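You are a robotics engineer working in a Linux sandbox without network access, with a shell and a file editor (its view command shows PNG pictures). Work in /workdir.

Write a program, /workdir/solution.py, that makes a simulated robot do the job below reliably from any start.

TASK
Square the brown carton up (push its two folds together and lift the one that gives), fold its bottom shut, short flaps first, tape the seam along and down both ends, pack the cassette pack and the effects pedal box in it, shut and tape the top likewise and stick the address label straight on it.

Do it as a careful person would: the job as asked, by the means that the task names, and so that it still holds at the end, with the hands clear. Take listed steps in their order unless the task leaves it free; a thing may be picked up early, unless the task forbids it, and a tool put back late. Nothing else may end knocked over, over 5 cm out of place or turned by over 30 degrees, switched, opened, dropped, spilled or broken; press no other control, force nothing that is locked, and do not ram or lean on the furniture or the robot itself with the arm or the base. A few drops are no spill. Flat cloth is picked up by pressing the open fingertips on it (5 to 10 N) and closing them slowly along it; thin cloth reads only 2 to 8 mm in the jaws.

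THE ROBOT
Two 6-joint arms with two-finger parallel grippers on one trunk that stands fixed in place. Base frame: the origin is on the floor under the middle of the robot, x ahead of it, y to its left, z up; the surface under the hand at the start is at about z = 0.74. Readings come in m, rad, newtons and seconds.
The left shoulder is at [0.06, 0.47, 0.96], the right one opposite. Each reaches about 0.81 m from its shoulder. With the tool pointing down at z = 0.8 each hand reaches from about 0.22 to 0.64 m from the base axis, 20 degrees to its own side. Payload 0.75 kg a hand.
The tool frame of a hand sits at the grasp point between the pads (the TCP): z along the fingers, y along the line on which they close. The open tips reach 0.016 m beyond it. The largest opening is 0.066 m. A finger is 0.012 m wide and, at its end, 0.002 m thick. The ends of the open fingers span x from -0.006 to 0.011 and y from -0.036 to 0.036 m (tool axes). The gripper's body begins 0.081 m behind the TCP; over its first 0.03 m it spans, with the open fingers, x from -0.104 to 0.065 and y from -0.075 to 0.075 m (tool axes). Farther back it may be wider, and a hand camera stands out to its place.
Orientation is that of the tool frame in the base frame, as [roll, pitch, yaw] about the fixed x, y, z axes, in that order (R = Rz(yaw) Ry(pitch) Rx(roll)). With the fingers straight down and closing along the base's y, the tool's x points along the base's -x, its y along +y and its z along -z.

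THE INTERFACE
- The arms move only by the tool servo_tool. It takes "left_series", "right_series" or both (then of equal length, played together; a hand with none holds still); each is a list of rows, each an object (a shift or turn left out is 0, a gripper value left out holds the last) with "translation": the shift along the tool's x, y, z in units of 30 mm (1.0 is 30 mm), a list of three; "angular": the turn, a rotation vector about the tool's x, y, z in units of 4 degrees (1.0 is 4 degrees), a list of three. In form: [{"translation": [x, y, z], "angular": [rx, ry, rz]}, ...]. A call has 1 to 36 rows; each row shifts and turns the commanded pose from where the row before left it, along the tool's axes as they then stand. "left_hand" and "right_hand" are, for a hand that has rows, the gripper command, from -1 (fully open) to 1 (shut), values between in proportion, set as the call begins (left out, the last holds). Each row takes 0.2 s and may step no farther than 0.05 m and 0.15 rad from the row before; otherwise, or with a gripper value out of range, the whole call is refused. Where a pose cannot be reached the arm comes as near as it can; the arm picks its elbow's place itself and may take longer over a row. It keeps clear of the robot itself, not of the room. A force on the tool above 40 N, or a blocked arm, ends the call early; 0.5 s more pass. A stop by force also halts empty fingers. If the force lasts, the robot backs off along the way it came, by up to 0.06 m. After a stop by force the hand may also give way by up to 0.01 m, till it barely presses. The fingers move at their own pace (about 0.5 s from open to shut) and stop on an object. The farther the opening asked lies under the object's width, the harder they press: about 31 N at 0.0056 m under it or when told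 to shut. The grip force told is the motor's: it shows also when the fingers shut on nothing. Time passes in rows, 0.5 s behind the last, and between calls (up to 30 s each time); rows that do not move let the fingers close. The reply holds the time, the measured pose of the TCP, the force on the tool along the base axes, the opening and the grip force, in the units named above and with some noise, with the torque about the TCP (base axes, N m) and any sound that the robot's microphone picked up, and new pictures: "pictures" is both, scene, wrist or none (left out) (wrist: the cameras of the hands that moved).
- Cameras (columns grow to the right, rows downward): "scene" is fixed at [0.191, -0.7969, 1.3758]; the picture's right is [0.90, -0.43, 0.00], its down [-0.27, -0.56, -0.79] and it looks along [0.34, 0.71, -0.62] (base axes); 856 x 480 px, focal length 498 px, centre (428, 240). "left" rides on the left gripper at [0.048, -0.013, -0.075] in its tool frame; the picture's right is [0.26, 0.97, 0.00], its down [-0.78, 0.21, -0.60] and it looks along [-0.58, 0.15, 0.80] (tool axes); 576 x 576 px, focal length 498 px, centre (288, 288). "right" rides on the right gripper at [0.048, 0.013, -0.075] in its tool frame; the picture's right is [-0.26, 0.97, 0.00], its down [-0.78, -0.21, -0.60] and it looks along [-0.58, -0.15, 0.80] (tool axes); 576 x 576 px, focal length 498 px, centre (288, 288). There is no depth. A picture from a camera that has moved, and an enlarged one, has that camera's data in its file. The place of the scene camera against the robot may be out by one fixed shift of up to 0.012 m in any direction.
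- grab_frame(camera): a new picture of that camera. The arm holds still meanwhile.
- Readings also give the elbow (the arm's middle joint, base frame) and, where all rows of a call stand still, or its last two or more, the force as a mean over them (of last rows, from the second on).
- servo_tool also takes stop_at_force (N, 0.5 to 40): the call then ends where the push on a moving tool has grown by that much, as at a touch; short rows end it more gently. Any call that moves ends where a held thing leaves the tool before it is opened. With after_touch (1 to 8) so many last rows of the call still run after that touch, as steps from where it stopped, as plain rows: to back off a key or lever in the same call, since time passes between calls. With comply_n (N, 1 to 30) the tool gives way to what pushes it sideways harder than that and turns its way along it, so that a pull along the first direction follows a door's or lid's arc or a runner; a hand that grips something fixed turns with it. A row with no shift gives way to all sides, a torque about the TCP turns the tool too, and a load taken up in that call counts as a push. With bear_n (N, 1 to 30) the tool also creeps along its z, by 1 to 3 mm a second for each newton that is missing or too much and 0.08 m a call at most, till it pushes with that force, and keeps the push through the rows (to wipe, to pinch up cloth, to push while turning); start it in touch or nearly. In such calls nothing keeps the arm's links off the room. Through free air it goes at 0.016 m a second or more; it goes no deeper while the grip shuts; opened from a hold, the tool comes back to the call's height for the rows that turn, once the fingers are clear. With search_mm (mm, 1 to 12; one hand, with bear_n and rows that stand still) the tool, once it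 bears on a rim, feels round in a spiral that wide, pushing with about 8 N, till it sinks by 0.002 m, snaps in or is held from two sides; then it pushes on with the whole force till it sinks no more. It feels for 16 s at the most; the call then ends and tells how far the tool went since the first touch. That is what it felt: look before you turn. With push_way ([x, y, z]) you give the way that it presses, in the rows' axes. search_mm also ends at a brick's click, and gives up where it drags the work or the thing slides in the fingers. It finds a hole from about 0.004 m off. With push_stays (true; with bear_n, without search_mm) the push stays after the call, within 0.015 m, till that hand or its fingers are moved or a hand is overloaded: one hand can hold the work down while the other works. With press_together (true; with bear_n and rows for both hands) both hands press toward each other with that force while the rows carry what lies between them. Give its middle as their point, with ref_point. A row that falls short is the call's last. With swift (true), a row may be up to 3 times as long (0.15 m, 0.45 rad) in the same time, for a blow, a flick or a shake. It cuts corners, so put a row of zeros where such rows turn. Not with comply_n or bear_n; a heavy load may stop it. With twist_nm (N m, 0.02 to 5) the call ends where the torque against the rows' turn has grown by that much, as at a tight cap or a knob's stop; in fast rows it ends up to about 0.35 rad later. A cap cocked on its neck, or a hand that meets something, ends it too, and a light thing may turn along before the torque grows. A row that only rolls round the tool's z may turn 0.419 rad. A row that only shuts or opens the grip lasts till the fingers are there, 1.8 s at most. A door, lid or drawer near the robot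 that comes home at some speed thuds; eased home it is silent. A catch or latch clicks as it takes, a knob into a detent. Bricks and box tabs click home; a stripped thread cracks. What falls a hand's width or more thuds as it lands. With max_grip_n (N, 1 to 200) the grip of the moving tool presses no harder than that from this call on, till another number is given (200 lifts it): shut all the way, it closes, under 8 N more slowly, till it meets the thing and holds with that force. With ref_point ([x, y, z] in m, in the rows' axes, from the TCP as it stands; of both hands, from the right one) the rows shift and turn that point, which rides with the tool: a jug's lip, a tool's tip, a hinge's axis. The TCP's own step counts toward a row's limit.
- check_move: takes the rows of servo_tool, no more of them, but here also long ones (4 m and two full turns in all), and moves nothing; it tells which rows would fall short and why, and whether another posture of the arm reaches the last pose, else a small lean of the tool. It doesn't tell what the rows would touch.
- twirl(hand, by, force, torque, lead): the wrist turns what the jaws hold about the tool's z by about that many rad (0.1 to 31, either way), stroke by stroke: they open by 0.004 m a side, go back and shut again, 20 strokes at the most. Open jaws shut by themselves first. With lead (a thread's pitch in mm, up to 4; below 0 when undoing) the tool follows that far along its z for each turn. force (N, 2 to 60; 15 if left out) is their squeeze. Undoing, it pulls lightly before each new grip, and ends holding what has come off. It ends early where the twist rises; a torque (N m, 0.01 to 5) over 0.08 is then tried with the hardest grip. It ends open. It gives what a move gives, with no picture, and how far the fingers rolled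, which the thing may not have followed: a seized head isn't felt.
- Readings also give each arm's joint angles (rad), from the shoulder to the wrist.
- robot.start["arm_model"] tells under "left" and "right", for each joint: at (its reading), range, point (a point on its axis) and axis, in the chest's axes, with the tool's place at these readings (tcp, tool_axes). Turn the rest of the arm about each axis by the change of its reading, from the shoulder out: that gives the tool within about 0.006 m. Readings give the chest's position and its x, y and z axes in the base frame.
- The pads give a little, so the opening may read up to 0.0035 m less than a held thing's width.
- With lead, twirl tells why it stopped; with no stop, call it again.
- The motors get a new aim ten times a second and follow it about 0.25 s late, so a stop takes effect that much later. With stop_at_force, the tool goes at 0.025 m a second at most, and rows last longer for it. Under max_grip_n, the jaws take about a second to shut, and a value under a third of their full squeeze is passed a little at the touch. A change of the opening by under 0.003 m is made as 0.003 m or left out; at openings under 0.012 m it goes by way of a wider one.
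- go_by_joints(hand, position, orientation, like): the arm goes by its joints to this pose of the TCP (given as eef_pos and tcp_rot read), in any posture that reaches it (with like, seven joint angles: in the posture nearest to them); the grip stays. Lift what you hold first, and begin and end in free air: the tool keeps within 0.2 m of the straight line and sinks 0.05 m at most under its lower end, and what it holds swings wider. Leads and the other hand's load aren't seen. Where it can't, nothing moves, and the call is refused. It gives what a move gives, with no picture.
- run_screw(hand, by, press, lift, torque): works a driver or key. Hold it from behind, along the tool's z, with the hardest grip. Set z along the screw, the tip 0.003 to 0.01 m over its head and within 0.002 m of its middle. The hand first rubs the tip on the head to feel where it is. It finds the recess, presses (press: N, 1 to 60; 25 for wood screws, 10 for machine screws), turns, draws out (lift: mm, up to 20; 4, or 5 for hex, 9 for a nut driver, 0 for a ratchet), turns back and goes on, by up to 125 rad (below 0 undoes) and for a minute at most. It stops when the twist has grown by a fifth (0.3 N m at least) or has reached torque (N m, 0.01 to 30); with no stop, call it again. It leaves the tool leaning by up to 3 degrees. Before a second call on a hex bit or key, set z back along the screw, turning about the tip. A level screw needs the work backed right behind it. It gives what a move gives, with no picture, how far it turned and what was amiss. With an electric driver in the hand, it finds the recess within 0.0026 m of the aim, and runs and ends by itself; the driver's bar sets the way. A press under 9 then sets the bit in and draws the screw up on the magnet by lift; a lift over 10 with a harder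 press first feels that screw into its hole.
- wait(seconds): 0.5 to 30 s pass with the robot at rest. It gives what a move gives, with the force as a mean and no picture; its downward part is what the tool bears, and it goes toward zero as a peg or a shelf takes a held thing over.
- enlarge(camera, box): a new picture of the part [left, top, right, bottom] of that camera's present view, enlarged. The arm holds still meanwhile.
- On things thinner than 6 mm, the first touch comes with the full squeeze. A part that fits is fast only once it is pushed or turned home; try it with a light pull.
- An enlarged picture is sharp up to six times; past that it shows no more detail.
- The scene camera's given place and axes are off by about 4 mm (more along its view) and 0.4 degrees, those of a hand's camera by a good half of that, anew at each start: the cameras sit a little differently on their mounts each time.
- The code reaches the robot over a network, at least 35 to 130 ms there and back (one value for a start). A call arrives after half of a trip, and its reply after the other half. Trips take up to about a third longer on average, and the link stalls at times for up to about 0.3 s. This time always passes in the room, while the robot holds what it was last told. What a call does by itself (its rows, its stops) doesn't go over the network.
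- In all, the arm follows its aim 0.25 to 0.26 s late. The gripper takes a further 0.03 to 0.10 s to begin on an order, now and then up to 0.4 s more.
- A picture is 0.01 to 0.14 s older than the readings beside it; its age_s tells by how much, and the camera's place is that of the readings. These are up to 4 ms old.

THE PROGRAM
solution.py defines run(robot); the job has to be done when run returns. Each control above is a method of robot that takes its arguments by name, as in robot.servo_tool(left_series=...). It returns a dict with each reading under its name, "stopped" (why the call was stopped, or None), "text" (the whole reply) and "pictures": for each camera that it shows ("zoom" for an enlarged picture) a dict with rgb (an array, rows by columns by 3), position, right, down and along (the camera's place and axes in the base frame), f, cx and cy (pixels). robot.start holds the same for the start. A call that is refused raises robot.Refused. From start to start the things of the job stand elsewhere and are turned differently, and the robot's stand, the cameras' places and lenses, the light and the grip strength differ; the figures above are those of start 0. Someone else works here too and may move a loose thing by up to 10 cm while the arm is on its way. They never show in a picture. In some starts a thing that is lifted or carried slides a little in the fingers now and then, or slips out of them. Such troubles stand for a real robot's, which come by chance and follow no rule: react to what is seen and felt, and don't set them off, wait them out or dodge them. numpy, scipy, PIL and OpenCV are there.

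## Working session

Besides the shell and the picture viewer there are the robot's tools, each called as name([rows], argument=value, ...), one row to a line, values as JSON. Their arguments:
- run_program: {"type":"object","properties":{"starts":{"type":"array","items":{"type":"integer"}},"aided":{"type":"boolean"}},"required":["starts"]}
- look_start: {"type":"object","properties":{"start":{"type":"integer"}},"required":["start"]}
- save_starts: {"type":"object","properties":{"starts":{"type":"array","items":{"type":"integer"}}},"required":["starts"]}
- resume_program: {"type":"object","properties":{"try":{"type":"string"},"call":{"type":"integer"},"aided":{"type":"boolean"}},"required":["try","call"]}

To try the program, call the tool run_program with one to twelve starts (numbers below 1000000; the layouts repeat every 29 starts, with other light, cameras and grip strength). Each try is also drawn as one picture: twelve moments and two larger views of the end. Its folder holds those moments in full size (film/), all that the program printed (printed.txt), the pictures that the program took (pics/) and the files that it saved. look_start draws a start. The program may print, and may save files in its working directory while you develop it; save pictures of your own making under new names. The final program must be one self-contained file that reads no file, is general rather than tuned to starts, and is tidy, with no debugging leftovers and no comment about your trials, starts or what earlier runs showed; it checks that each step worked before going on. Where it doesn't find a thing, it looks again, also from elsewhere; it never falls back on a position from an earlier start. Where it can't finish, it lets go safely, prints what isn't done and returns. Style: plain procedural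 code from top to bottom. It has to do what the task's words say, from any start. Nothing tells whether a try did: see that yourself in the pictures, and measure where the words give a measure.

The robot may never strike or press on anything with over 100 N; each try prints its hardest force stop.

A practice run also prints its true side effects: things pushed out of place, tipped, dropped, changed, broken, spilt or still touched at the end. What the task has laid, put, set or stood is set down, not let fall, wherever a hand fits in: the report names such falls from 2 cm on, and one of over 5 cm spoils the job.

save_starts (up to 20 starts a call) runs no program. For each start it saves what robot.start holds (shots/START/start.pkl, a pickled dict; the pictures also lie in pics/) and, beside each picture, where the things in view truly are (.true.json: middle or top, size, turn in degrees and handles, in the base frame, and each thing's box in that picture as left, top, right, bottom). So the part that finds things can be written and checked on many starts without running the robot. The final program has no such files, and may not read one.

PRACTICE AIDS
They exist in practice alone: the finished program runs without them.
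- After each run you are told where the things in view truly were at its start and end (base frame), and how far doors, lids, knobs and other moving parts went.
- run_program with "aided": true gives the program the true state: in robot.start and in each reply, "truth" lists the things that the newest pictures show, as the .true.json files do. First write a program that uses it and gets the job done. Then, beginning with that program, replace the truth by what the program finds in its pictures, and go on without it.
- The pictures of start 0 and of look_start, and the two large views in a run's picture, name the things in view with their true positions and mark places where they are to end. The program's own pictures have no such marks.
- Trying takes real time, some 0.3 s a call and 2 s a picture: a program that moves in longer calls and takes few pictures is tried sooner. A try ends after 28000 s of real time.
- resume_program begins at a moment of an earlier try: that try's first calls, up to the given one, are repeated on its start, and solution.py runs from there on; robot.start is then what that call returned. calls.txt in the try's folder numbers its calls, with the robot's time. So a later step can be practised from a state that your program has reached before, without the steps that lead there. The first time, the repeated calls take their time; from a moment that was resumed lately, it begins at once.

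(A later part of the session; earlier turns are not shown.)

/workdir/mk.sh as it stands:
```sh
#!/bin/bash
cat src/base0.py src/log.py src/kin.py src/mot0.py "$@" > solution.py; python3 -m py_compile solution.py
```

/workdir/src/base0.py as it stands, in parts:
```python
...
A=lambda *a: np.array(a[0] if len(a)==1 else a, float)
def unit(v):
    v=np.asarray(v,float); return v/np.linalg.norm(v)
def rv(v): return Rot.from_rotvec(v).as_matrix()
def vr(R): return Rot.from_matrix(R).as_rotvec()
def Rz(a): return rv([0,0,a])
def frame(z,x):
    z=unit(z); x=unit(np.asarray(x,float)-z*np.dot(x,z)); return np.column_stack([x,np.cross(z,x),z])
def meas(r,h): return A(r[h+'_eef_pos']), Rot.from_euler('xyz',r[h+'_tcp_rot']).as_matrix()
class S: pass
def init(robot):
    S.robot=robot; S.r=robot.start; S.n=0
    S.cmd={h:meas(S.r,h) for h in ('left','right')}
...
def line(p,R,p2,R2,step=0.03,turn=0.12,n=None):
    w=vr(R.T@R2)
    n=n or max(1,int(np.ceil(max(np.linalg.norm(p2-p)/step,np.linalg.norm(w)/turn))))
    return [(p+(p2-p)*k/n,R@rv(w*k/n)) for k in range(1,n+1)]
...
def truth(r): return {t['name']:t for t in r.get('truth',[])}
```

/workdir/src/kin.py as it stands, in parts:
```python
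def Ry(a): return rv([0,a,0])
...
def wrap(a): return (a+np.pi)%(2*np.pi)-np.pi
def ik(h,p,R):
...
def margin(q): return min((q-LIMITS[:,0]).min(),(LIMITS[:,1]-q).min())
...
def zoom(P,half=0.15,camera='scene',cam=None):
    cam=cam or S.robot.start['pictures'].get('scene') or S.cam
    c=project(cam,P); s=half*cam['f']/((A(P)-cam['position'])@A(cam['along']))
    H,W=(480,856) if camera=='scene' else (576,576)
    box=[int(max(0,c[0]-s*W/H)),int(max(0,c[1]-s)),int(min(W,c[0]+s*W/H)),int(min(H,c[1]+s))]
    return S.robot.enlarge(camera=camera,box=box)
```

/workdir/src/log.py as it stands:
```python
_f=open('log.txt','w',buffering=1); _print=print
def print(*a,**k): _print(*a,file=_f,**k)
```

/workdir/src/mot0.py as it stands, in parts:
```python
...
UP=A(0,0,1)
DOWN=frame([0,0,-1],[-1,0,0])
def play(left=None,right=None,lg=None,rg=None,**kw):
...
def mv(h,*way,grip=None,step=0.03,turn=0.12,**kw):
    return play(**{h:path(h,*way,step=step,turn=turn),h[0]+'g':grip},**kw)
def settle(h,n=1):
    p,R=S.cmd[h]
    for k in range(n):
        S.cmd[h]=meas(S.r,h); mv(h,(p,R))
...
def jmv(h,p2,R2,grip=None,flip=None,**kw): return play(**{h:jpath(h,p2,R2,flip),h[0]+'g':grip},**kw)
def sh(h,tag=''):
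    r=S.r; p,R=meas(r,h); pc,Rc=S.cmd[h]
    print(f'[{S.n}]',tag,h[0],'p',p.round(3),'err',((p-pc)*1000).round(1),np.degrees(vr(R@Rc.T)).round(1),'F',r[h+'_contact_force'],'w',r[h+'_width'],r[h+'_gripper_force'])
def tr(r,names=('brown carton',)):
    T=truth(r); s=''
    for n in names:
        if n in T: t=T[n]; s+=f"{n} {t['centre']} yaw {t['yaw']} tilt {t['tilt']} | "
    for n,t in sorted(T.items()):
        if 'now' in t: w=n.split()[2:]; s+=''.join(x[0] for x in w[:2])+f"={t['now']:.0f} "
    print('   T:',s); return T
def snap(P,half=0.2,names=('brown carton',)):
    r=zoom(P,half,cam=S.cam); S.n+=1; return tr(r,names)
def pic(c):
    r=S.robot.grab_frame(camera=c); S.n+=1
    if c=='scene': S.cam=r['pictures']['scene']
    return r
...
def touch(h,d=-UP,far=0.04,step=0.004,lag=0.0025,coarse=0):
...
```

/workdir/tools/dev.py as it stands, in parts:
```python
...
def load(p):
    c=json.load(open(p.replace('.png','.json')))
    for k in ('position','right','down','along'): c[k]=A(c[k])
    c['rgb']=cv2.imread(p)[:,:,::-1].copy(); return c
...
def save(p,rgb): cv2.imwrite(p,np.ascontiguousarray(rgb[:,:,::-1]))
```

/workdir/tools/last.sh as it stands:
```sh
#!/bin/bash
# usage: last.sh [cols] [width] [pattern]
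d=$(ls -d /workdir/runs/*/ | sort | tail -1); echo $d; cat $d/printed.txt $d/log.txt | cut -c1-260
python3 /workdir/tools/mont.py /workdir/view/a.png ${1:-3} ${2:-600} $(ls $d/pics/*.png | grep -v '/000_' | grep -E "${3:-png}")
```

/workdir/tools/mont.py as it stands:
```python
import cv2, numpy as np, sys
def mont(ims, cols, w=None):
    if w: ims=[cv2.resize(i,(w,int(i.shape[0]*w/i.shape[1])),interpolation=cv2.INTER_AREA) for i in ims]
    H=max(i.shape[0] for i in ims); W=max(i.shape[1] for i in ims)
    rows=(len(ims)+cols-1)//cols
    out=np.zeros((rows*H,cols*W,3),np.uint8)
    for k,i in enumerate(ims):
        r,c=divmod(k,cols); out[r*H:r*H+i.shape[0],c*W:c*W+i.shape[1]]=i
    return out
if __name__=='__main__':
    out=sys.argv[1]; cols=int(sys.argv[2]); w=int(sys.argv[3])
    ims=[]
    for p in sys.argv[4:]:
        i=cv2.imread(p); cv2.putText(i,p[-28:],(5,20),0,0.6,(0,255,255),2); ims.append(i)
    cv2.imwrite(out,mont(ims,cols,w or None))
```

View /workdir/view/a.png

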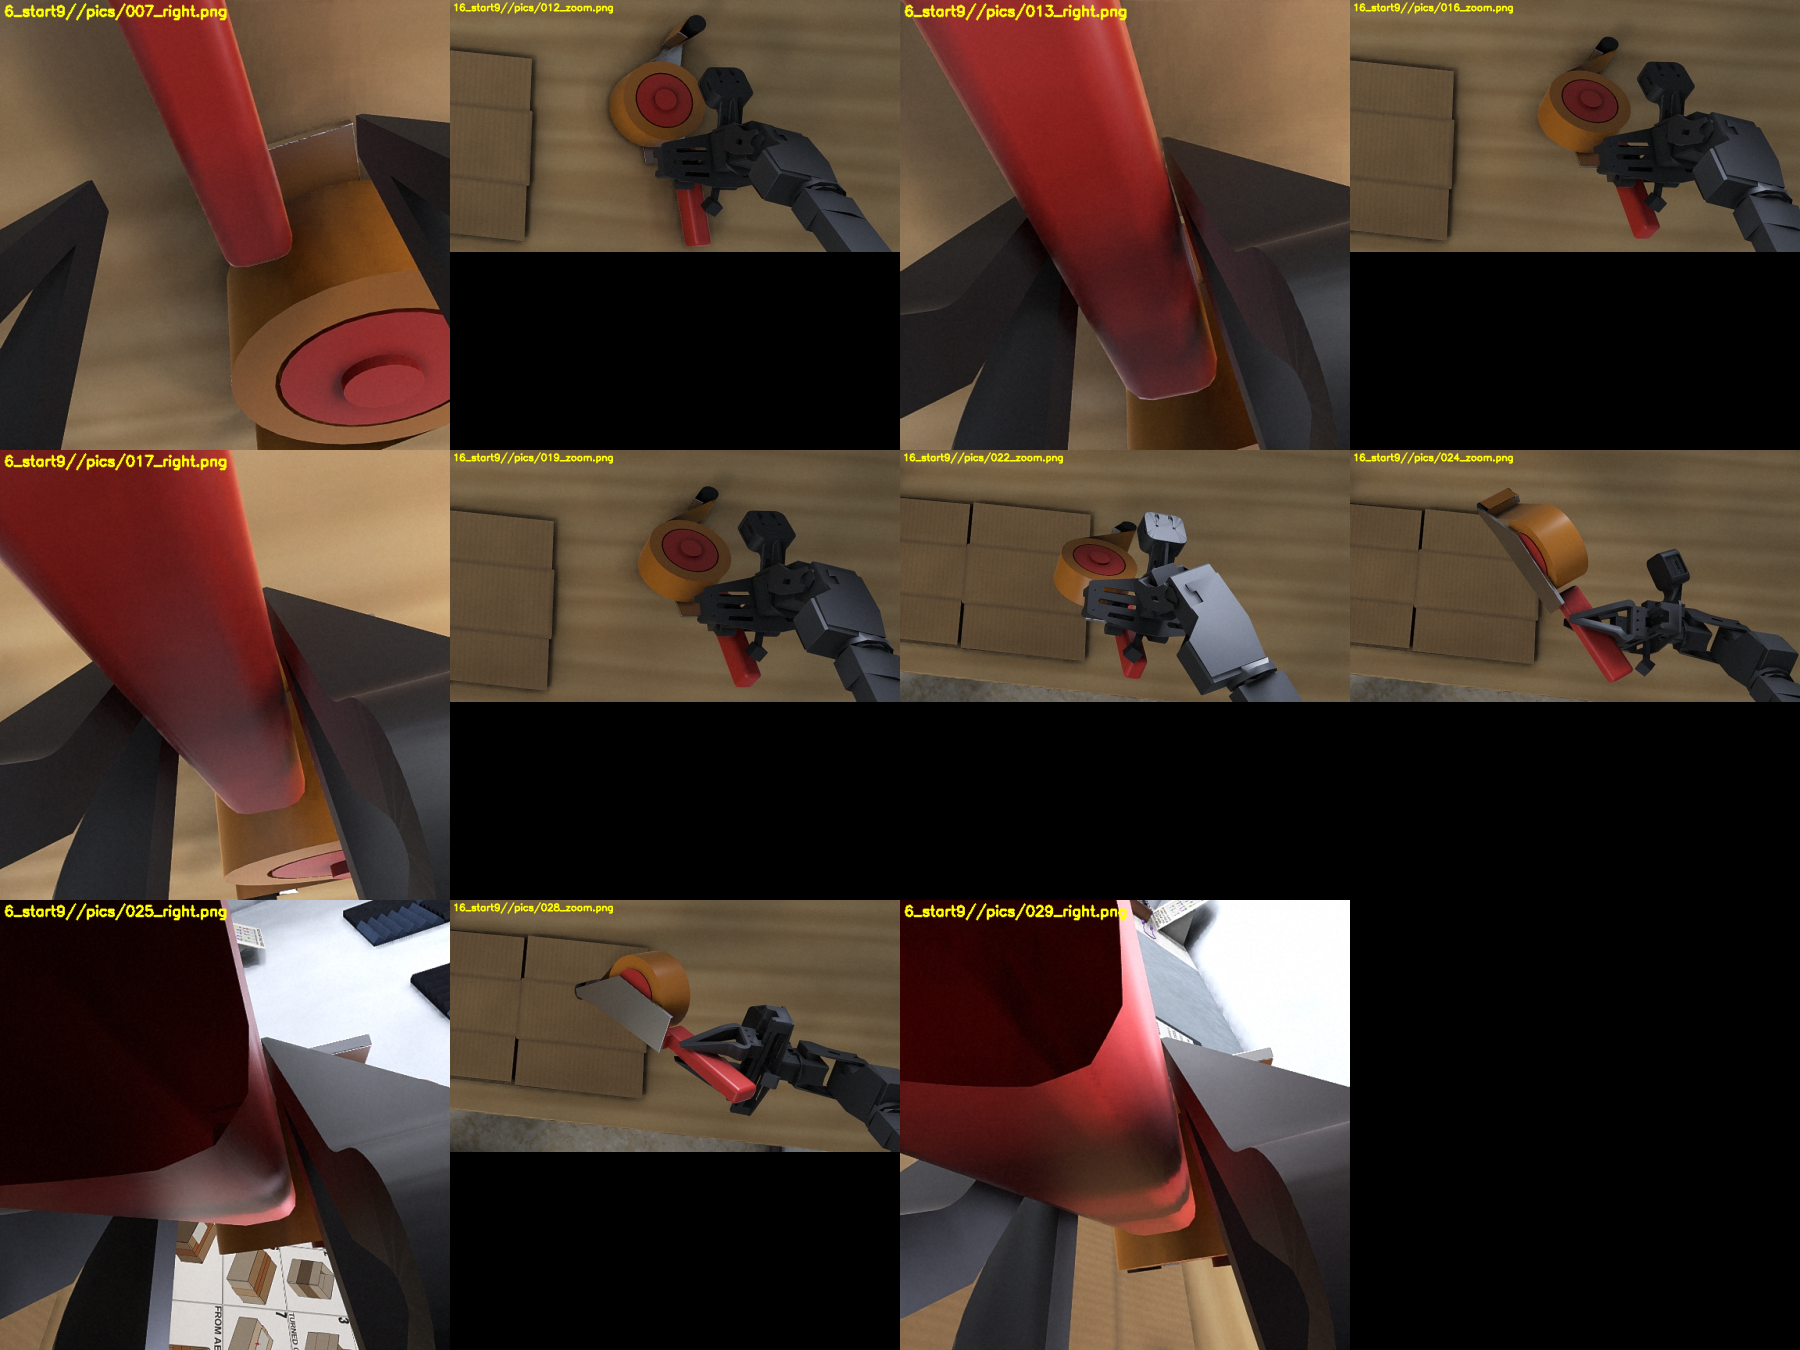

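```bash
cd /workdir && cat > src/gun0.py <<'EOF'
from scipy.optimize import least_squares
ROLLER=A(0.1415,-0.051,0.0); HANDLE=A(-0.093,-0.017,0)
def gunpose(g,R0):
    c=A(g['centre']); h=A(g['handles'][0])
    def f(x):
        R=rv(x)@R0; u=R[:,0]
        return np.r_[(c+R@HANDLE-h)/0.001,(np.degrees(np.arccos(R[2,2]))-g['tilt'])/0.7,np.degrees(wrap(np.arctan2(u[1],u[0])-np.radians(g['yaw'])))*np.hypot(u[0],u[1])/0.7,x/0.3]
    s=least_squares(f,np.zeros(3)); return c,rv(s.x)@R0
def gunsee(half=0.15,at=None,h='right'):
    p,R=meas(S.r,h)
    r=zoom(p+R@S.g[0]*0.8 if at is None else at,half,cam=S.cam); S.n+=1
    T=truth(r); g=T.get('red tape gun')
    if g:
        c,Rg=gunpose(g,R@S.g[1]); ro=c+Rg@ROLLER; S.g=(R.T@(ro-p),R.T@Rg)
        print('   roller',ro.round(3),'u',Rg[:,0].round(2),'w',Rg[:,2].round(2),'in tool',(S.g[0]*1000).round(0),'rot',np.degrees(vr(S.g[1]@DOWN)).round(1))
    new=[(n,T[n]) for n in T if 'tape' in n and n!='red tape gun']
    if new: print('   ',new)
    return T
def gpose(ro,d,el):
    # travel direction d (horizontal), handle elevation el
    el=np.radians(el); u=-(d*np.cos(el)+UP*np.sin(el)); w=np.cross(-d,UP); Rg=np.column_stack([u,np.cross(w,u),w])
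    R=Rg@S.g[1].T; return A(ro)-R@S.g[0],R
def gpath(*way,d,step=0.01,turn=5):
    out=[]
    for (a,ea),(b,eb) in zip(way,way[1:]):
        n=max(1,int(np.ceil(max(np.linalg.norm(A(b)-a)/step,abs(eb-ea)/turn))))
        out+=[gpose(A(a)+(A(b)-a)*k/n,d,ea+(eb-ea)*k/n) for k in range(1,n+1)]
    return out
def txt():
    t=S.r['text']; L=[l for l in t.split('\n') if not l.startswith(('left_','right_','chest','time_s'))]
    if L: print('   text:',L)
EOF
cat > exp/g2.py <<'EOF'
def run(robot):
    init(robot); pic('scene')
    S.g=(A(-0.18,-0.03,0.09),Ry(np.radians(31))@DOWN); gunsee()
    d=A(-1,0,0); ro=A(0.58,-0.2,0.82)
    mv('right',gpose(ro,d,60),step=0.02); settle('right'); sh('right'); gunsee()
    mv('right',gpose(ro,d,60),step=0.02); gunsee()
    for z in (0.78,0.765,0.755,0.745,0.735):
        mv('right',gpose(A(0.58,-0.2,z),d,60),step=0.005); sh('right'); txt()
    g=S.g; gunsee(); S.g=g
    for x0,x1 in ((0.58,0.53),(0.53,0.46)):
        play(right=gpath((A(x0,-0.2,0.735),60),(A(x1,-0.2,0.735),60),d=d,step=0.006)); sh('right'); txt(); tr(S.r); gunsee(); S.g=g
    mv('right',S.cmd['right'][0]+UP*0.07,step=0.006); sh('right'); txt(); gunsee()
EOF
./mk.sh src/gun0.py exp/g2.py
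```

```text
(no output)
```

resume_program(try="016_start9", call=24, aided=true)

```text
start 9: the program ran to its end; ended at 51 s after 19 calls; force stops 0; side effects: post gun is still touched; picture: runs/017_start9/film.png
truly, at the start (base frame, m): brown carton middle [0.49, -0.055, 0.742], turned -90.0 degrees; cassette pack middle [0.548, 0.108, 0.775], turned 164.0 degrees; brown carton inside top [0.445, -0.055, 0.818], turned -90.0 degrees; effects pedal box middle [0.387, 0.18, 0.764], turned -94.0 degrees; address label middle [0.62, 0.24, 0.815], turned -90.0 degrees; brown carton back bottom flap middle [0.401, -0.205, 0.751], turned to 0.0 degrees (shut 90.0, open 0.0); brown carton front bottom flap middle [0.401, -0.055, 0.742], turned to 0.0 degrees (shut 90.0, open 0.0); brown carton back wall middle [0.49, -0.205, 0.751], turned to 178.0 degrees (shut 90.0, open 0.0); brown carton left bottom flap middle [0.405, -0.025, 0.748], turned to 0.0 degrees (shut 90.0, open 0.0); brown carton left wall middle [0.49, -0.025, 0.748], turned to 2.0 degrees (shut 90.0, open 0.0); brown carton back top flap middle [0.579, -0.205, 0.751], turned to 0.0 degrees (shut 90.0, open 0.0); brown carton front top flap middle [0.579, -0.055, 0.742], turned to 0.0 degrees (shut 90.0, open 0.0); brown carton left top flap middle [0.575, -0.025, 0.748], turned to 0.0 degrees (shut 90.0, open 0.0); label feeder middle [0.646, 0.24, 0.777], turned -90.0 degrees; red tape gun middle [0.529, -0.486, 0.769], turned 10.0 degrees
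truly, at the end (base frame, m): brown carton middle [0.49, -0.055, 0.742], turned -90.0 degrees; cassette pack middle [0.548, 0.108, 0.775], turned 164.0 degrees; brown carton inside top [0.445, -0.055, 0.818], turned -90.0 degrees; effects pedal box middle [0.387, 0.18, 0.764], turned -94.0 degrees; address label middle [0.62, 0.24, 0.815], turned -90.0 degrees; red tape gun middle [0.432, -0.203, 0.945], turned -4.0 degrees; brown carton back bottom flap middle [0.401, -0.205, 0.751], turned to 0.0 degrees (shut 90.0, open 0.0); brown carton back wall middle [0.49, -0.205, 0.751], turned to 178.0 degrees (shut 90.0, open 0.0); brown carton front bottom flap middle [0.401, -0.055, 0.742], turned to -0.0 degrees (shut 90.0, open 0.0); brown carton left bottom flap middle [0.405, -0.025, 0.748], turned to 0.0 degrees (shut 90.0, open 0.0); brown carton back top flap middle [0.579, -0.205, 0.751], turned to 0.4 degrees (shut 90.0, open 0.0); brown carton left wall middle [0.49, -0.025, 0.748], turned to 2.0 degrees (shut 90.0, open 0.0); brown carton front top flap middle [0.579, -0.055, 0.742], turned to 0.0 degrees (shut 90.0, open 0.0); brown carton left top flap middle [0.575, -0.025, 0.748], turned to 0.0 degrees (shut 90.0, open 0.0)
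truly, parts that move: brown carton back bottom flap turns from 90 (shut) to 0 (open) degrees: 0 at the start, 0 to 0 on the way, 0 at the end; brown carton front bottom flap turns from 90 (shut) to 0 (open) degrees: 0 at the start, 0 to 0 on the way, -0 at the end; brown carton back wall turns from 90 (shut) to 0 (open) degrees: 178 at the start, 178 to 178 on the way, 178 at the end; brown carton left bottom flap turns from 90 (shut) to 0 (open) degrees: 0 at the start, 0 to 0 on the way, 0 at the end; brown carton left wall turns from 90 (shut) to 0 (open) degrees: 2 at the start, 2 to 2 on the way, 2 at the end; brown carton back top flap turns from 90 (shut) to 0 (open) degrees: 0 at the start, 0 to 0.5 on the way, 0.4 at the end; brown carton front top flap turns from 90 (shut) to 0 (open) degrees: 0 at the start, 0 to 0 on the way, 0 at the end; brown carton left top flap turns from 90 (shut) to 0 (open) degrees: 0 at the start, 0 to 0 on the way, 0 at the end
```

```bash
cd /workdir && tools/last.sh 3 600 zoom
```

```text
/workdir/runs/017_start9/
   roller [ 0.513 -0.204  0.826] u [ 0.62  0.51 -0.59] w [ 0.35 -0.86 -0.37] in tool [-181.  -34.   98.] rot [-3.2 31.2  2.5]
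[4]  r p [ 0.5   -0.188  1.002] err [ -0.8   0.2 -10.4] [-0.3  1.3 -0.1] F [-0.9, -0.2, -6.3] w 0.0218 32.6
   roller [ 0.572 -0.193  0.808] u [ 0.47  0.03 -0.88] w [-0.01 -1.   -0.03] in tool [-175.  -36.  104.] rot [-4.6 33.   3.7]
   roller [ 0.575 -0.203  0.805] u [ 0.48 -0.01 -0.88] w [ 0.02 -1.    0.02] in tool [-176.  -36.  103.] rot [-3.2 33.   3.3]
[8]  r p [ 0.504 -0.187  0.986] err [ 2.2  1.1 14.3] [ 0.3 -1.6  0.1] F [1.0, -0.3, -2.1] w 0.0218 33.2
   text: ["right joints allow a turn about the tool's z of: [2.443, -3.665]"]
[9]  r p [ 0.504 -0.186  0.97 ] err [ 2.6  1.6 14.1] [ 0.3 -1.6  0.1] F [1.5, -0.1, -1.6] w 0.0218 33.3
   text: ["right joints allow a turn about the tool's z of: [2.443, -3.491]"]
[10]  r p [ 0.504 -0.186  0.96 ] err [ 2.4  1.8 13.7] [ 0.4 -1.7  0.2] F [0.8, 0.4, -1.6] w 0.0218 32.5
   text: ["right joints allow a turn about the tool's z of: [2.443, -3.491]"]
[11]  r p [ 0.505 -0.185  0.953] err [ 3.3  2.4 16.7] [ 0.5 -2.2  0.3] F [0.9, 0.3, 1.3] w 0.0218 33.1
   text: ["right joints allow a turn about the tool's z of: [2.618, -3.491]"]
[12]  r p [ 0.506 -0.185  0.95 ] err [ 4.4  2.9 23.7] [ 0.9 -3.7  0.6] F [1.6, 0.1, 4.7] w 0.0218 33.6
   text: ["right joints allow a turn about the tool's z of: [2.618, -3.491]"]
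   roller [ 0.597 -0.196  0.763] u [ 0.56  0.01 -0.83] w [-0.02 -1.   -0.02] in tool [-178.  -37.  101.] rot [-4.6 32.3  3.6]
[14]  r p [ 0.46  -0.186  0.942] err [ 8.6  1.7 16.1] [ 0.4 -4.6  1. ] F [6.6, 0.8, 4.1] w 0.0223 33.4
   text: ["right joints allow a turn about the tool's z of: [2.618, -3.316]"]
   T: brown carton [0.49, -0.055, 0.745] yaw -90.0 tilt 2 | bb=0 bt=0 bw=178 fb=-0 ft=0 lb=0 lt=0 lw=2 
   roller [ 0.565 -0.197  0.762] u [ 0.62  0.01 -0.79] w [-0.   -1.   -0.02] in tool [-180.  -25.  103.] rot [-5.4 32.7  0.2]
[16]  r p [ 0.39  -0.185  0.94 ] err [ 8.5  3.1 14.1] [ 0.6 -4.8  1.3] F [5.7, 1.6, 2.8] w 0.0226 33.1
   text: ["right joints allow a turn about the tool's z of: [2.793, -3.142]"]
   T: brown carton [0.49, -0.055, 0.745] yaw -90.0 tilt 2 | bb=0 bt=0 bw=178 fb=-0 ft=0 lb=0 lt=0 lw=2 
   roller [ 0.501 -0.204  0.763] u [ 0.64 -0.03 -0.76] w [-0.   -1.    0.04] in tool [-187.  -20.   95.] rot [-4.2 30.  -2. ]
[18]  r p [ 0.381 -0.189  0.988] err [-0.9 -1.2 -8.1] [-0.7  0.3 -0.1] F [0.4, 1.3, -9.2] w 0.0218 33.3
   text: ["right joints allow a turn about the tool's z of: [2.443, -3.491]"]
   roller [ 0.459 -0.207  0.797] u [ 0.51 -0.03 -0.86] w [-0.03 -1.    0.02] in tool [-178.  -35.  100.] rot [-4.6 31.8  3. ]
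```

View /workdir/view/a.png

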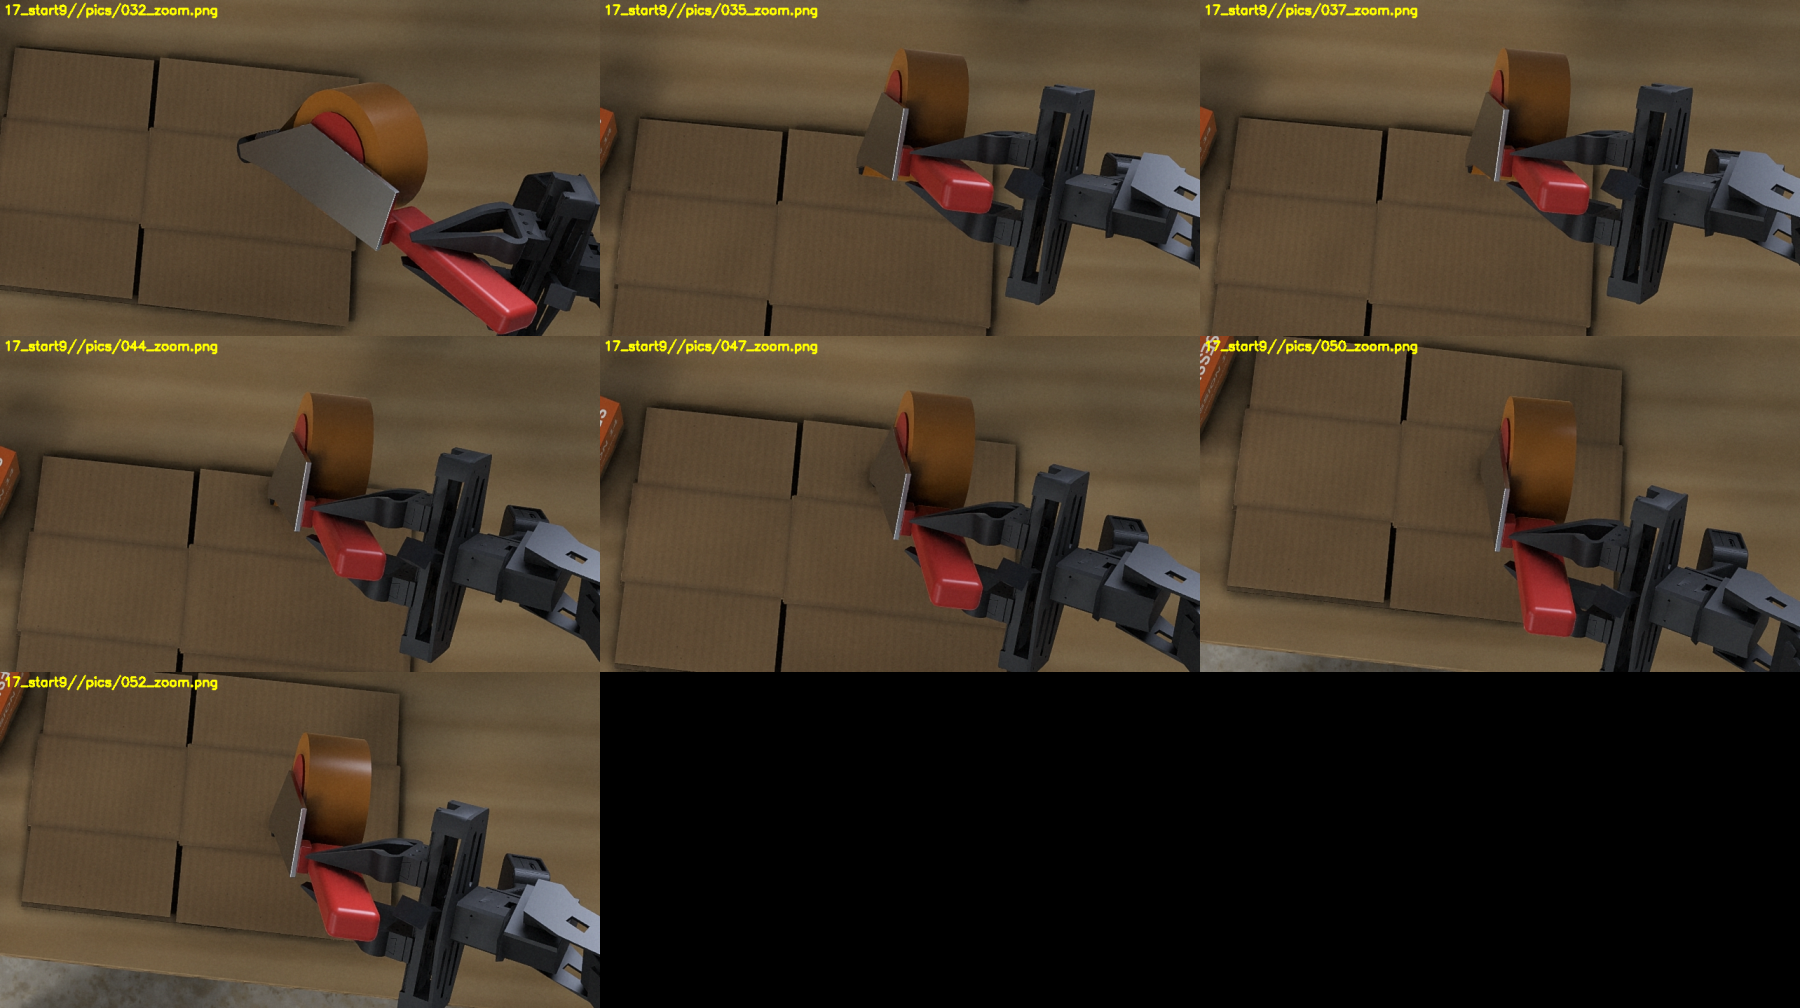

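```bash
cd /workdir && cat > exp/g2.py <<'EOF'
def run(robot):
    init(robot); pic('scene')
    S.g=(A(-0.178,-0.035,0.1),Ry(np.radians(31))@DOWN); 
    d=A(-1,0,0); y=-0.028
    mv('right',gpose(A(0.53,y,0.83),d,30),step=0.02); settle('right'); sh('right'); gunsee(); g=S.g
    for z in (0.76,0.71):
        mv('right',gpose(A(0.52,y,z),d,30),step=0.005); sh('right'); txt()
    robot.wait(seconds=2)
    gunsee(); S.g=g
    for x0,x1 in ((0.52,0.42),):
        play(right=gpath((A(x0,y,0.71),30),(A(x1,y,0.71),30),d=d,step=0.004)); sh('right'); txt(); gunsee(); S.g=g
    mv('right',S.cmd['right'][0]+UP*0.12,step=0.006); sh('right'); txt(); gunsee()
    mv('right',S.cmd['right'][0]+A(0,-0.15,0.03),step=0.01); sh('right'); txt(); gunsee(at=A(0.47,-0.1,0.75))
EOF
./mk.sh src/gun0.py exp/g2.py
```

```text
(no output)
```

resume_program(try="017_start9", call=43, aided=true)

```text
start 9: the program ran to its end; ended at 76 s after 14 calls; force stops 0; side effects: post gun is still touched; picture: runs/018_start9/film.png
truly, at the start (base frame, m): brown carton middle [0.49, -0.055, 0.742], turned -90.0 degrees; cassette pack middle [0.548, 0.108, 0.775], turned 164.0 degrees; brown carton inside top [0.445, -0.055, 0.818], turned -90.0 degrees; effects pedal box middle [0.387, 0.18, 0.764], turned -94.0 degrees; address label middle [0.62, 0.24, 0.815], turned -90.0 degrees; brown carton back bottom flap middle [0.401, -0.205, 0.751], turned to 0.0 degrees (shut 90.0, open 0.0); brown carton front bottom flap middle [0.401, -0.055, 0.742], turned to 0.0 degrees (shut 90.0, open 0.0); brown carton back wall middle [0.49, -0.205, 0.751], turned to 178.0 degrees (shut 90.0, open 0.0); brown carton left bottom flap middle [0.405, -0.025, 0.748], turned to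 0.0 degrees (shut 90.0, open 0.0); brown carton left wall middle [0.49, -0.025, 0.748], turned to 2.0 degrees (shut 90.0, open 0.0); brown carton back top flap middle [0.579, -0.205, 0.751], turned to 0.0 degrees (shut 90.0, open 0.0); brown carton front top flap middle [0.579, -0.055, 0.742], turned to 0.0 degrees (shut 90.0, open 0.0); brown carton left top flap middle [0.575, -0.025, 0.748], turned to 0.0 degrees (shut 90.0, open 0.0); label feeder middle [0.646, 0.24, 0.777], turned -90.0 degrees; red tape gun middle [0.529, -0.486, 0.769], turned 10.0 degrees
truly, at the end (base frame, m): brown carton middle [0.49, -0.055, 0.742], turned -90.0 degrees; cassette pack middle [0.548, 0.108, 0.775], turned 164.0 degrees; brown carton inside top [0.445, -0.055, 0.818], turned -90.0 degrees; effects pedal box middle [0.387, 0.18, 0.764], turned -94.0 degrees; address label middle [0.62, 0.24, 0.815], turned -90.0 degrees; red tape gun middle [0.376, -0.174, 0.963], turned 0.0 degrees; brown carton back bottom flap middle [0.401, -0.205, 0.751], turned to 0.0 degrees (shut 90.0, open 0.0); brown carton front bottom flap middle [0.401, -0.055, 0.742], turned to 0.0 degrees (shut 90.0, open 0.0); brown carton left bottom flap middle [0.405, -0.025, 0.748], turned to 0.0 degrees (shut 90.0, open 0.0); brown carton back wall middle [0.49, -0.205, 0.751], turned to 178.0 degrees (shut 90.0, open 0.0); brown carton left wall middle [0.49, -0.025, 0.748], turned to 2.0 degrees (shut 90.0, open 0.0); brown carton back top flap middle [0.579, -0.205, 0.751], turned to 0.4 degrees (shut 90.0, open 0.0); brown carton front top flap middle [0.579, -0.055, 0.742], turned to 0.0 degrees (shut 90.0, open 0.0); brown carton left top flap middle [0.575, -0.025, 0.748], turned to 0.3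 degrees (shut 90.0, open 0.0)
truly, parts that move: brown carton back bottom flap turns from 90 (shut) to 0 (open) degrees: 0 at the start, 0 to 0 on the way, 0 at the end; brown carton front bottom flap turns from 90 (shut) to 0 (open) degrees: 0 at the start, 0 to 0 on the way, 0 at the end; brown carton back wall turns from 90 (shut) to 0 (open) degrees: 178 at the start, 178 to 178 on the way, 178 at the end; brown carton left bottom flap turns from 90 (shut) to 0 (open) degrees: 0 at the start, 0 to 0 on the way, 0 at the end; brown carton left wall turns from 90 (shut) to 0 (open) degrees: 2 at the start, 2 to 2 on the way, 2 at the end; brown carton back top flap turns from 90 (shut) to 0 (open) degrees: 0 at the start, 0 to 0.5 on the way, 0.4 at the end; brown carton front top flap turns from 90 (shut) to 0 (open) degrees: 0 at the start, 0 to 0 on the way, 0 at the end; brown carton left top flap turns from 90 (shut) to 0 (open) degrees: 0 at the start, 0 to 0.3 on the way, 0.3 at the end
```

```bash
cd /workdir && tools/last.sh 3 500 zoom | grep -v 'joints allow'
```

```text
/workdir/runs/018_start9/
[3]  r p [ 0.372 -0.02   0.964] err [1.  1.6 1.3] [ 0.3 -0.5 -0.3] F [-3.0, -4.7, -1.6] w 0.0218 32.7
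   roller [ 0.532 -0.036  0.822] u [ 0.84 -0.01 -0.54] w [-0.04 -1.   -0.03] in tool [-187.  -45.   94.] rot [-1.5 30.3  3.7]
[5]  r p [ 0.358 -0.008  0.9  ] err [5.1 5.4 5.7] [ 0.8 -0.6 -0.3] F [0.9, 0.0, -1.5] w 0.0218 32.9
[6]  r p [ 0.357 -0.002  0.861] err [ 4.2 11.1 16.9] [ 0.4 -5.   1.5] F [-3.0, -1.8, 7.3] w 0.023 32.8
   roller [ 0.55  -0.022  0.761] u [ 0.95 -0.02 -0.31] w [-0.01 -1.    0.03] in tool [-198.  -22.   87.] rot [-1.8 27.6 -3.4]
[8]  r p [ 0.31  -0.006  0.847] err [56.9  7.   3.1] [-0.1 -5.   2. ] F [2.9, 2.9, -1.1] w 0.0245 33.0
   roller [ 0.509 -0.025  0.761] u [ 0.97 -0.01 -0.24] w [ 0.   -1.    0.05] in tool [-199.   -7.   86.] rot [-2.3 27.2 -7.5]
[10]  r p [ 0.303 -0.014  0.943] err [ 49.8  -0.5 -20.7] [-1.1  0.1  0.6] F [1.5, 1.3, -8.9] w 0.0218 32.7
   roller [ 0.47  -0.031  0.805] u [ 0.86 -0.01 -0.51] w [ 0.01 -1.    0.04] in tool [-190.  -49.   94.] rot [-0.6 29.8  4.1]
[12]  r p [ 0.305 -0.16   0.984] err [51.8  3.4 -9.8] [-0.   0.2  0.8] F [3.3, 3.8, -6.7] w 0.0218 32.9
   roller [ 0.472 -0.174  0.847] u [ 0.86  0.   -0.51] w [ 0. -1.  0.] in tool [-189.  -47.   93.] rot [-1.8 29.5  4.3]
```

View /workdir/view/a.png

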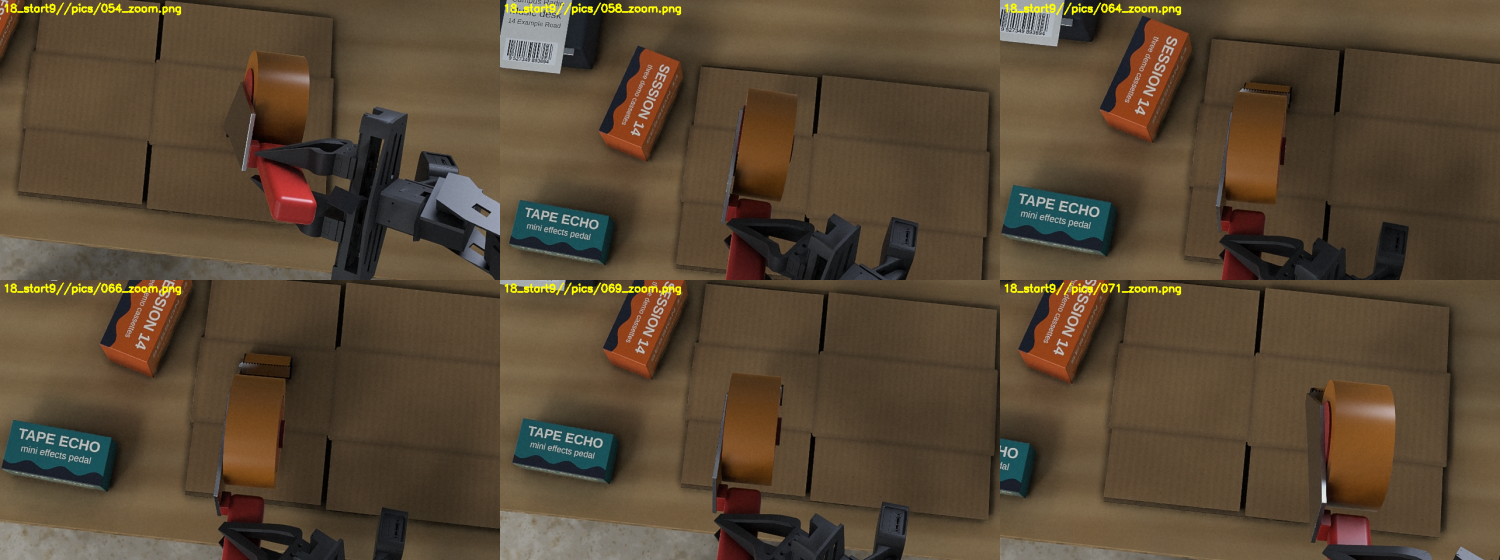

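```bash
cd /workdir && cat > tools/plan.py <<'EOF'
exec(open('/workdir/tools/dev.py').read())
def things(s):
    T={}
    for f in glob.glob(f'shots/{s}/pics/*.true.json'):
        for t in json.load(open(f))['things']: T[t['name']]=t
    return T
if __name__=='__main__':
    W,H=300,200; sc=280; out=np.full((H*5,W*6,3),255,np.uint8)
    for s in range(29):
        T=things(s); im=np.full((H,W,3),255,np.uint8)
        px=lambda p:(int(W/2-(p[1]+0.13)*sc),int(H-(p[0]-0.12)*sc))
        def box(c,yaw,u0,u1,v0,v1,col):
            a=np.radians(yaw); u=A(np.cos(a),np.sin(a)); v=A(-u[1],u[0])
            cv2.polylines(im,[np.array([px(A(c[:2])+u*i+v*j) for i,j in((u0,v0),(u1,v0),(u1,v1),(u0,v1))])],True,col,1,cv2.LINE_AA)
        for x in (0.2,0.4,0.6): cv2.line(im,px((x,0.5)),px((x,-0.7)),(225,225,225))
        for y in (0.2,0,-0.2,-0.4): cv2.line(im,px((0,y)),px((0.9,y)),(225,225,225) if y else (170,170,170))
        t=T['brown carton']; box(t['centre'],t['yaw'],-0.105,0.255,-0.1265,0.1265,(150,90,0)); box(t['centre'],t['yaw'],-0.105,0.105,-0.1265,-0.05,(0,0,255))
        for n,col in (('cassette pack',(255,120,0)),('effects pedal box',(0,150,150)),('label feeder',(0,0,0)),('red tape gun',(255,0,0))):
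            if n in T: t=T[n]; box(t['centre'],t['yaw'],-t['size'][0]/2,t['size'][0]/2,-t['size'][1]/2,t['size'][1]/2,col)
        cv2.putText(im,f"{s}: {T['brown carton']['yaw']:.0f}",(4,14),0,0.5,(0,0,0),1); cv2.rectangle(im,(0,0),(W-1,H-1),(0,0,0))
        out[s//6*H:s//6*H+H,s%6*W:s%6*W+W]=im
    save('view/a.png',out)
EOF
python3 tools/plan.py
```

```text
Traceback (most recent call last):
  File "/workdir/tools/plan.py", line 17, in <module>
    t=T['brown carton']; box(t['centre'],t['yaw'],-0.105,0.255,-0.1265,0.1265,(150,90,0)); box(t['centre'],t['yaw'],-0.105,0.105,-0.1265,-0.05,(0,0,255))
      ~^^^^^^^^^^^^^^^^
KeyError: 'brown carton'
```

View /workdir/view/a.png

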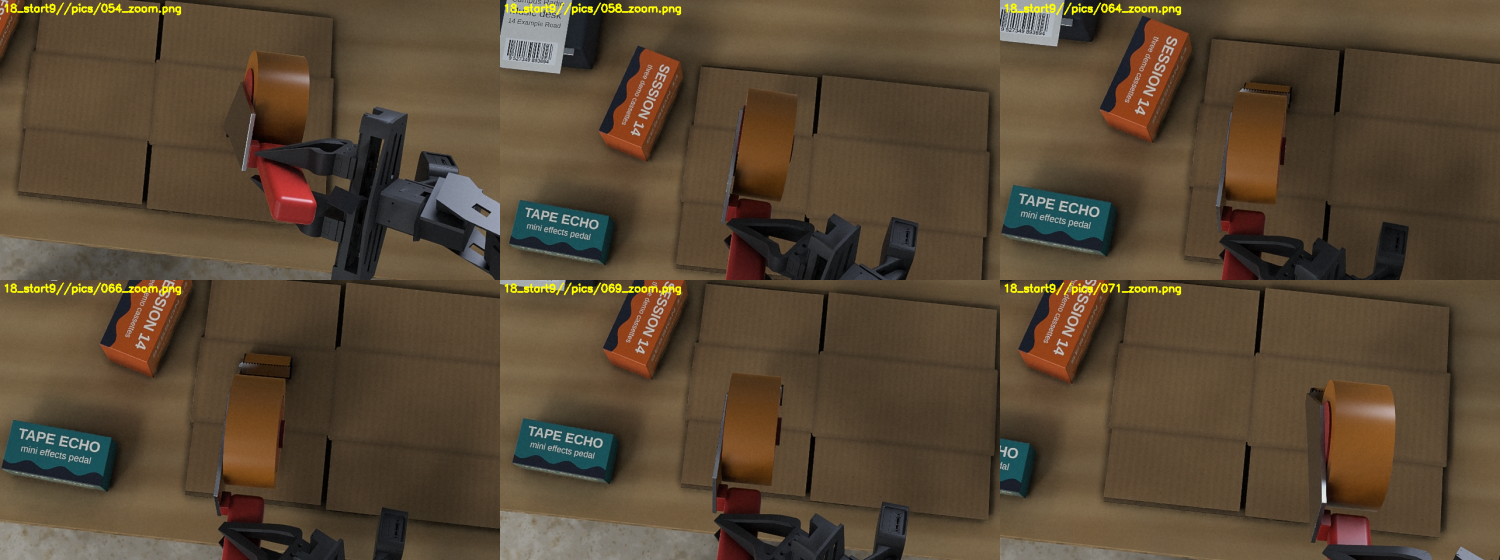

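```bash
cd /workdir && python3 - <<'EOF'
s=open('tools/plan.py').read()
s=s.replace("    return T\n","""    if 'brown carton' not in T:
        b=A(T['brown carton back wall']['centre']); ax=A(T['brown carton back wall']['axis'])
        f=[(n,t) for n,t in T.items() if 'back' in n and 'flap' in n][0]
        v=unit((A(f[1]['centre'])-b)*A(1,1,0))*(1 if 'top' in f[0] else -1); u=A(v[1],-v[0],0)
        T['brown carton']={'centre':list(b-u*0.15),'yaw':float(np.degrees(np.arctan2(u[1],u[0])))}
    return T
""")
open('tools/plan.py','w').write(s)
EOF
python3 tools/plan.py
```

```text
(no output)
```

View /workdir/view/a.png

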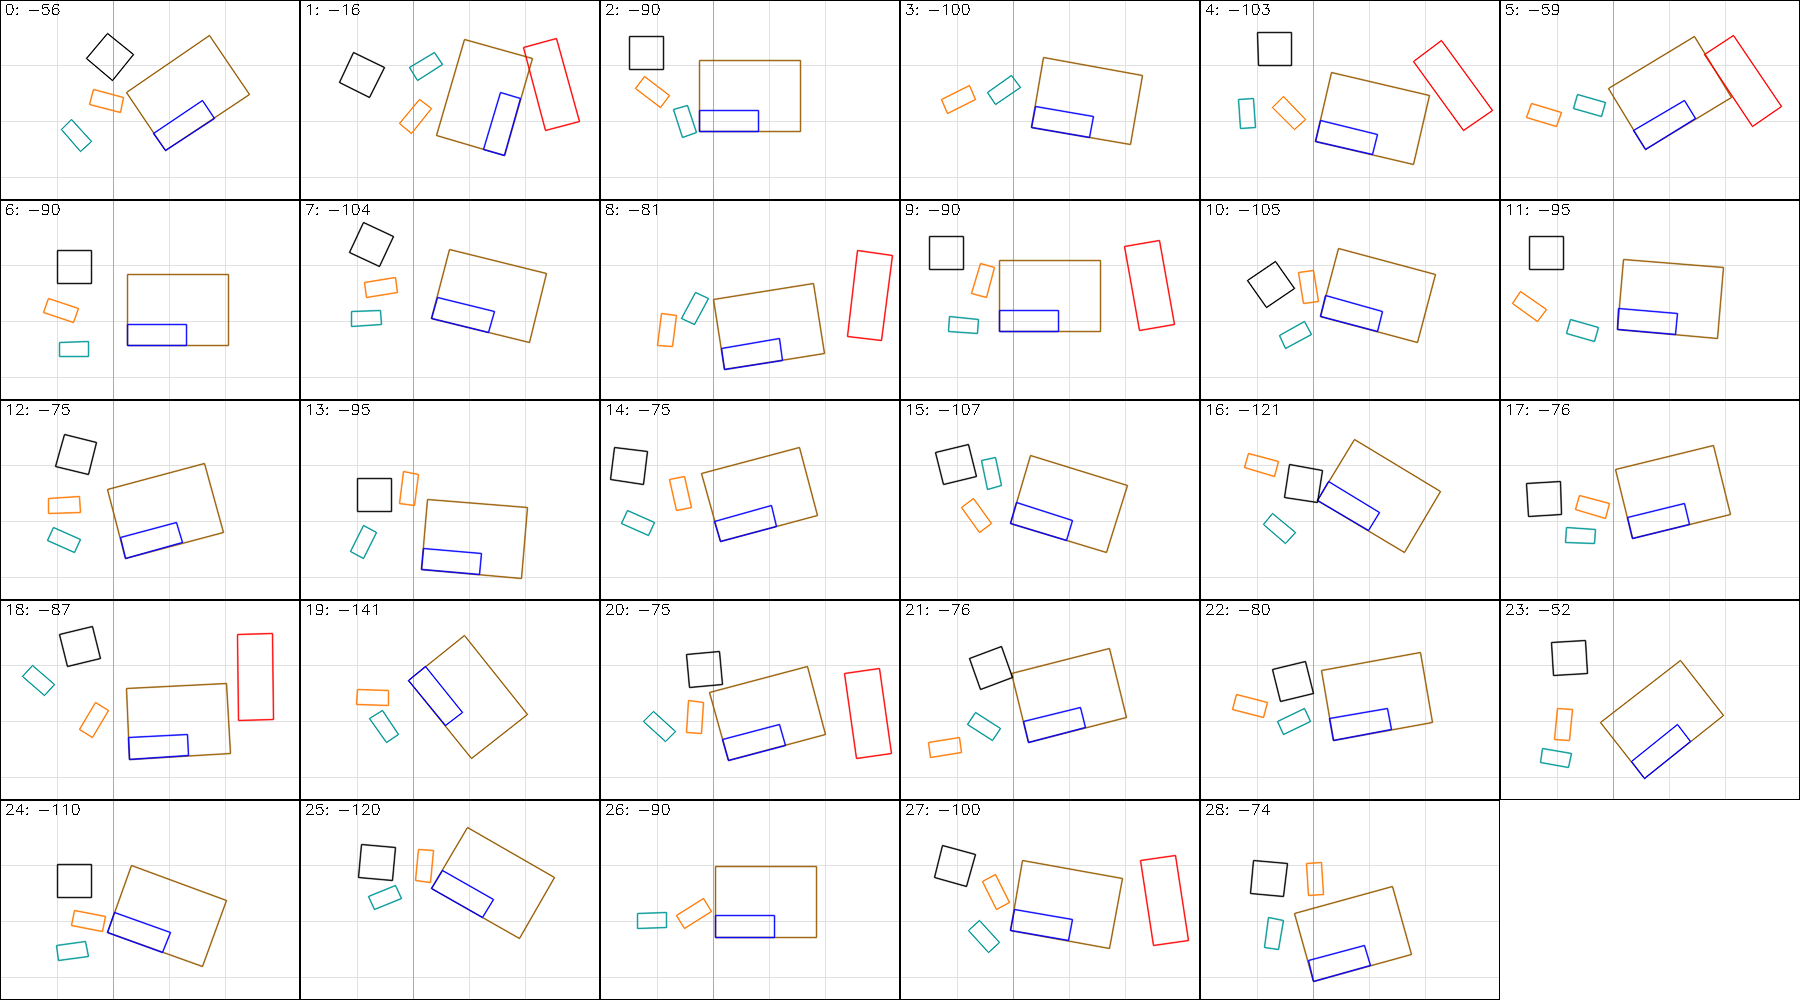

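```bash
cd /workdir && cat >> src/mot0.py <<'EOF'
def goz(h,z,tol=0.0012,n=8):
    for k in range(n):
        e=z-meas(S.r,h)[0][2]
        if abs(e)<tol: return
        mv(h,S.cmd[h][0]+UP*np.clip(e*1.2,-0.008,0.008))
EOF
cat > exp/s1.py <<'EOF'
def run(robot):
    init(robot); S.cam=robot.start['pictures']['scene']
    a=np.radians(-90); u=A(np.cos(a),np.sin(a),0); v=A(-u[1],u[0],0); c=A(0.49,-0.055,0.74)
    hz=unit(v+0.55*u); Rl=frame(hz*0.72-UP*0.69,np.cross(UP,hz)); 
    if False: Rl=Rl@Rz(np.pi)
    print([ (q,margin(q)) for q in ik('left',c-v*0.14,Rl)])
    tip=c+u*0.015-v*0.14; pl=tip-Rl[:,2]*0.016
    jmv('left',pl+UP*0.12,Rl,grip=1); mv('left',pl+UP*0.03); settle('left'); touch('left',coarse=0.025); sh('left'); z0=meas(S.r,'left')[0][2]
    S.cmd['left']=(A(pl[0],pl[1],z0+0.006),Rl); settle('left'); goz('left',z0+0.006); sh('left'); pic('left')
    mv('left',S.cmd['left'][0]+v*0.024,step=0.003); sh('left'); pic('left'); tr(S.r)
    S.cmd['left']=(S.cmd['left'][0],Rl)
    mv('left',S.cmd['left'][0]-UP*0.025,step=0.004); sh('left'); pic('left'); T=snap(c+u*0.07); c=A(T['brown carton']['centre']); c[2]=0.74
    Rr=frame(-u*np.cos(0.7)-UP*np.sin(0.7),v); low=Rr[:,1]*np.sign(-Rr[2,1])*0.034+Rr[:,2]*0.016
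    p=c+u*0.275-v*0.02-low
    jmv('right',p+UP*0.1,Rr,grip=-1); mv('right',p+UP*0.03); settle('right'); touch('right',coarse=0.025); sh('right')
    mv('right',S.cmd['right'][0]-u*0.04,step=0.004); sh('right'); snap(c+u*0.07)
    for a0,a1 in ((0,25),(25,50),(50,90)):
        P=[]
        for a in np.radians(np.arange(a0+2.5,a1+1,2.5)):
            P.append((c+u*0.105-v*0.02+0.13*(u*np.cos(a)+UP*np.sin(a))-low,Rr))
        play(right=P); sh('right'); sh('left'); snap(c+u*0.07)
EOF
./mk.sh exp/s1.py
```

```text
(no output)
```

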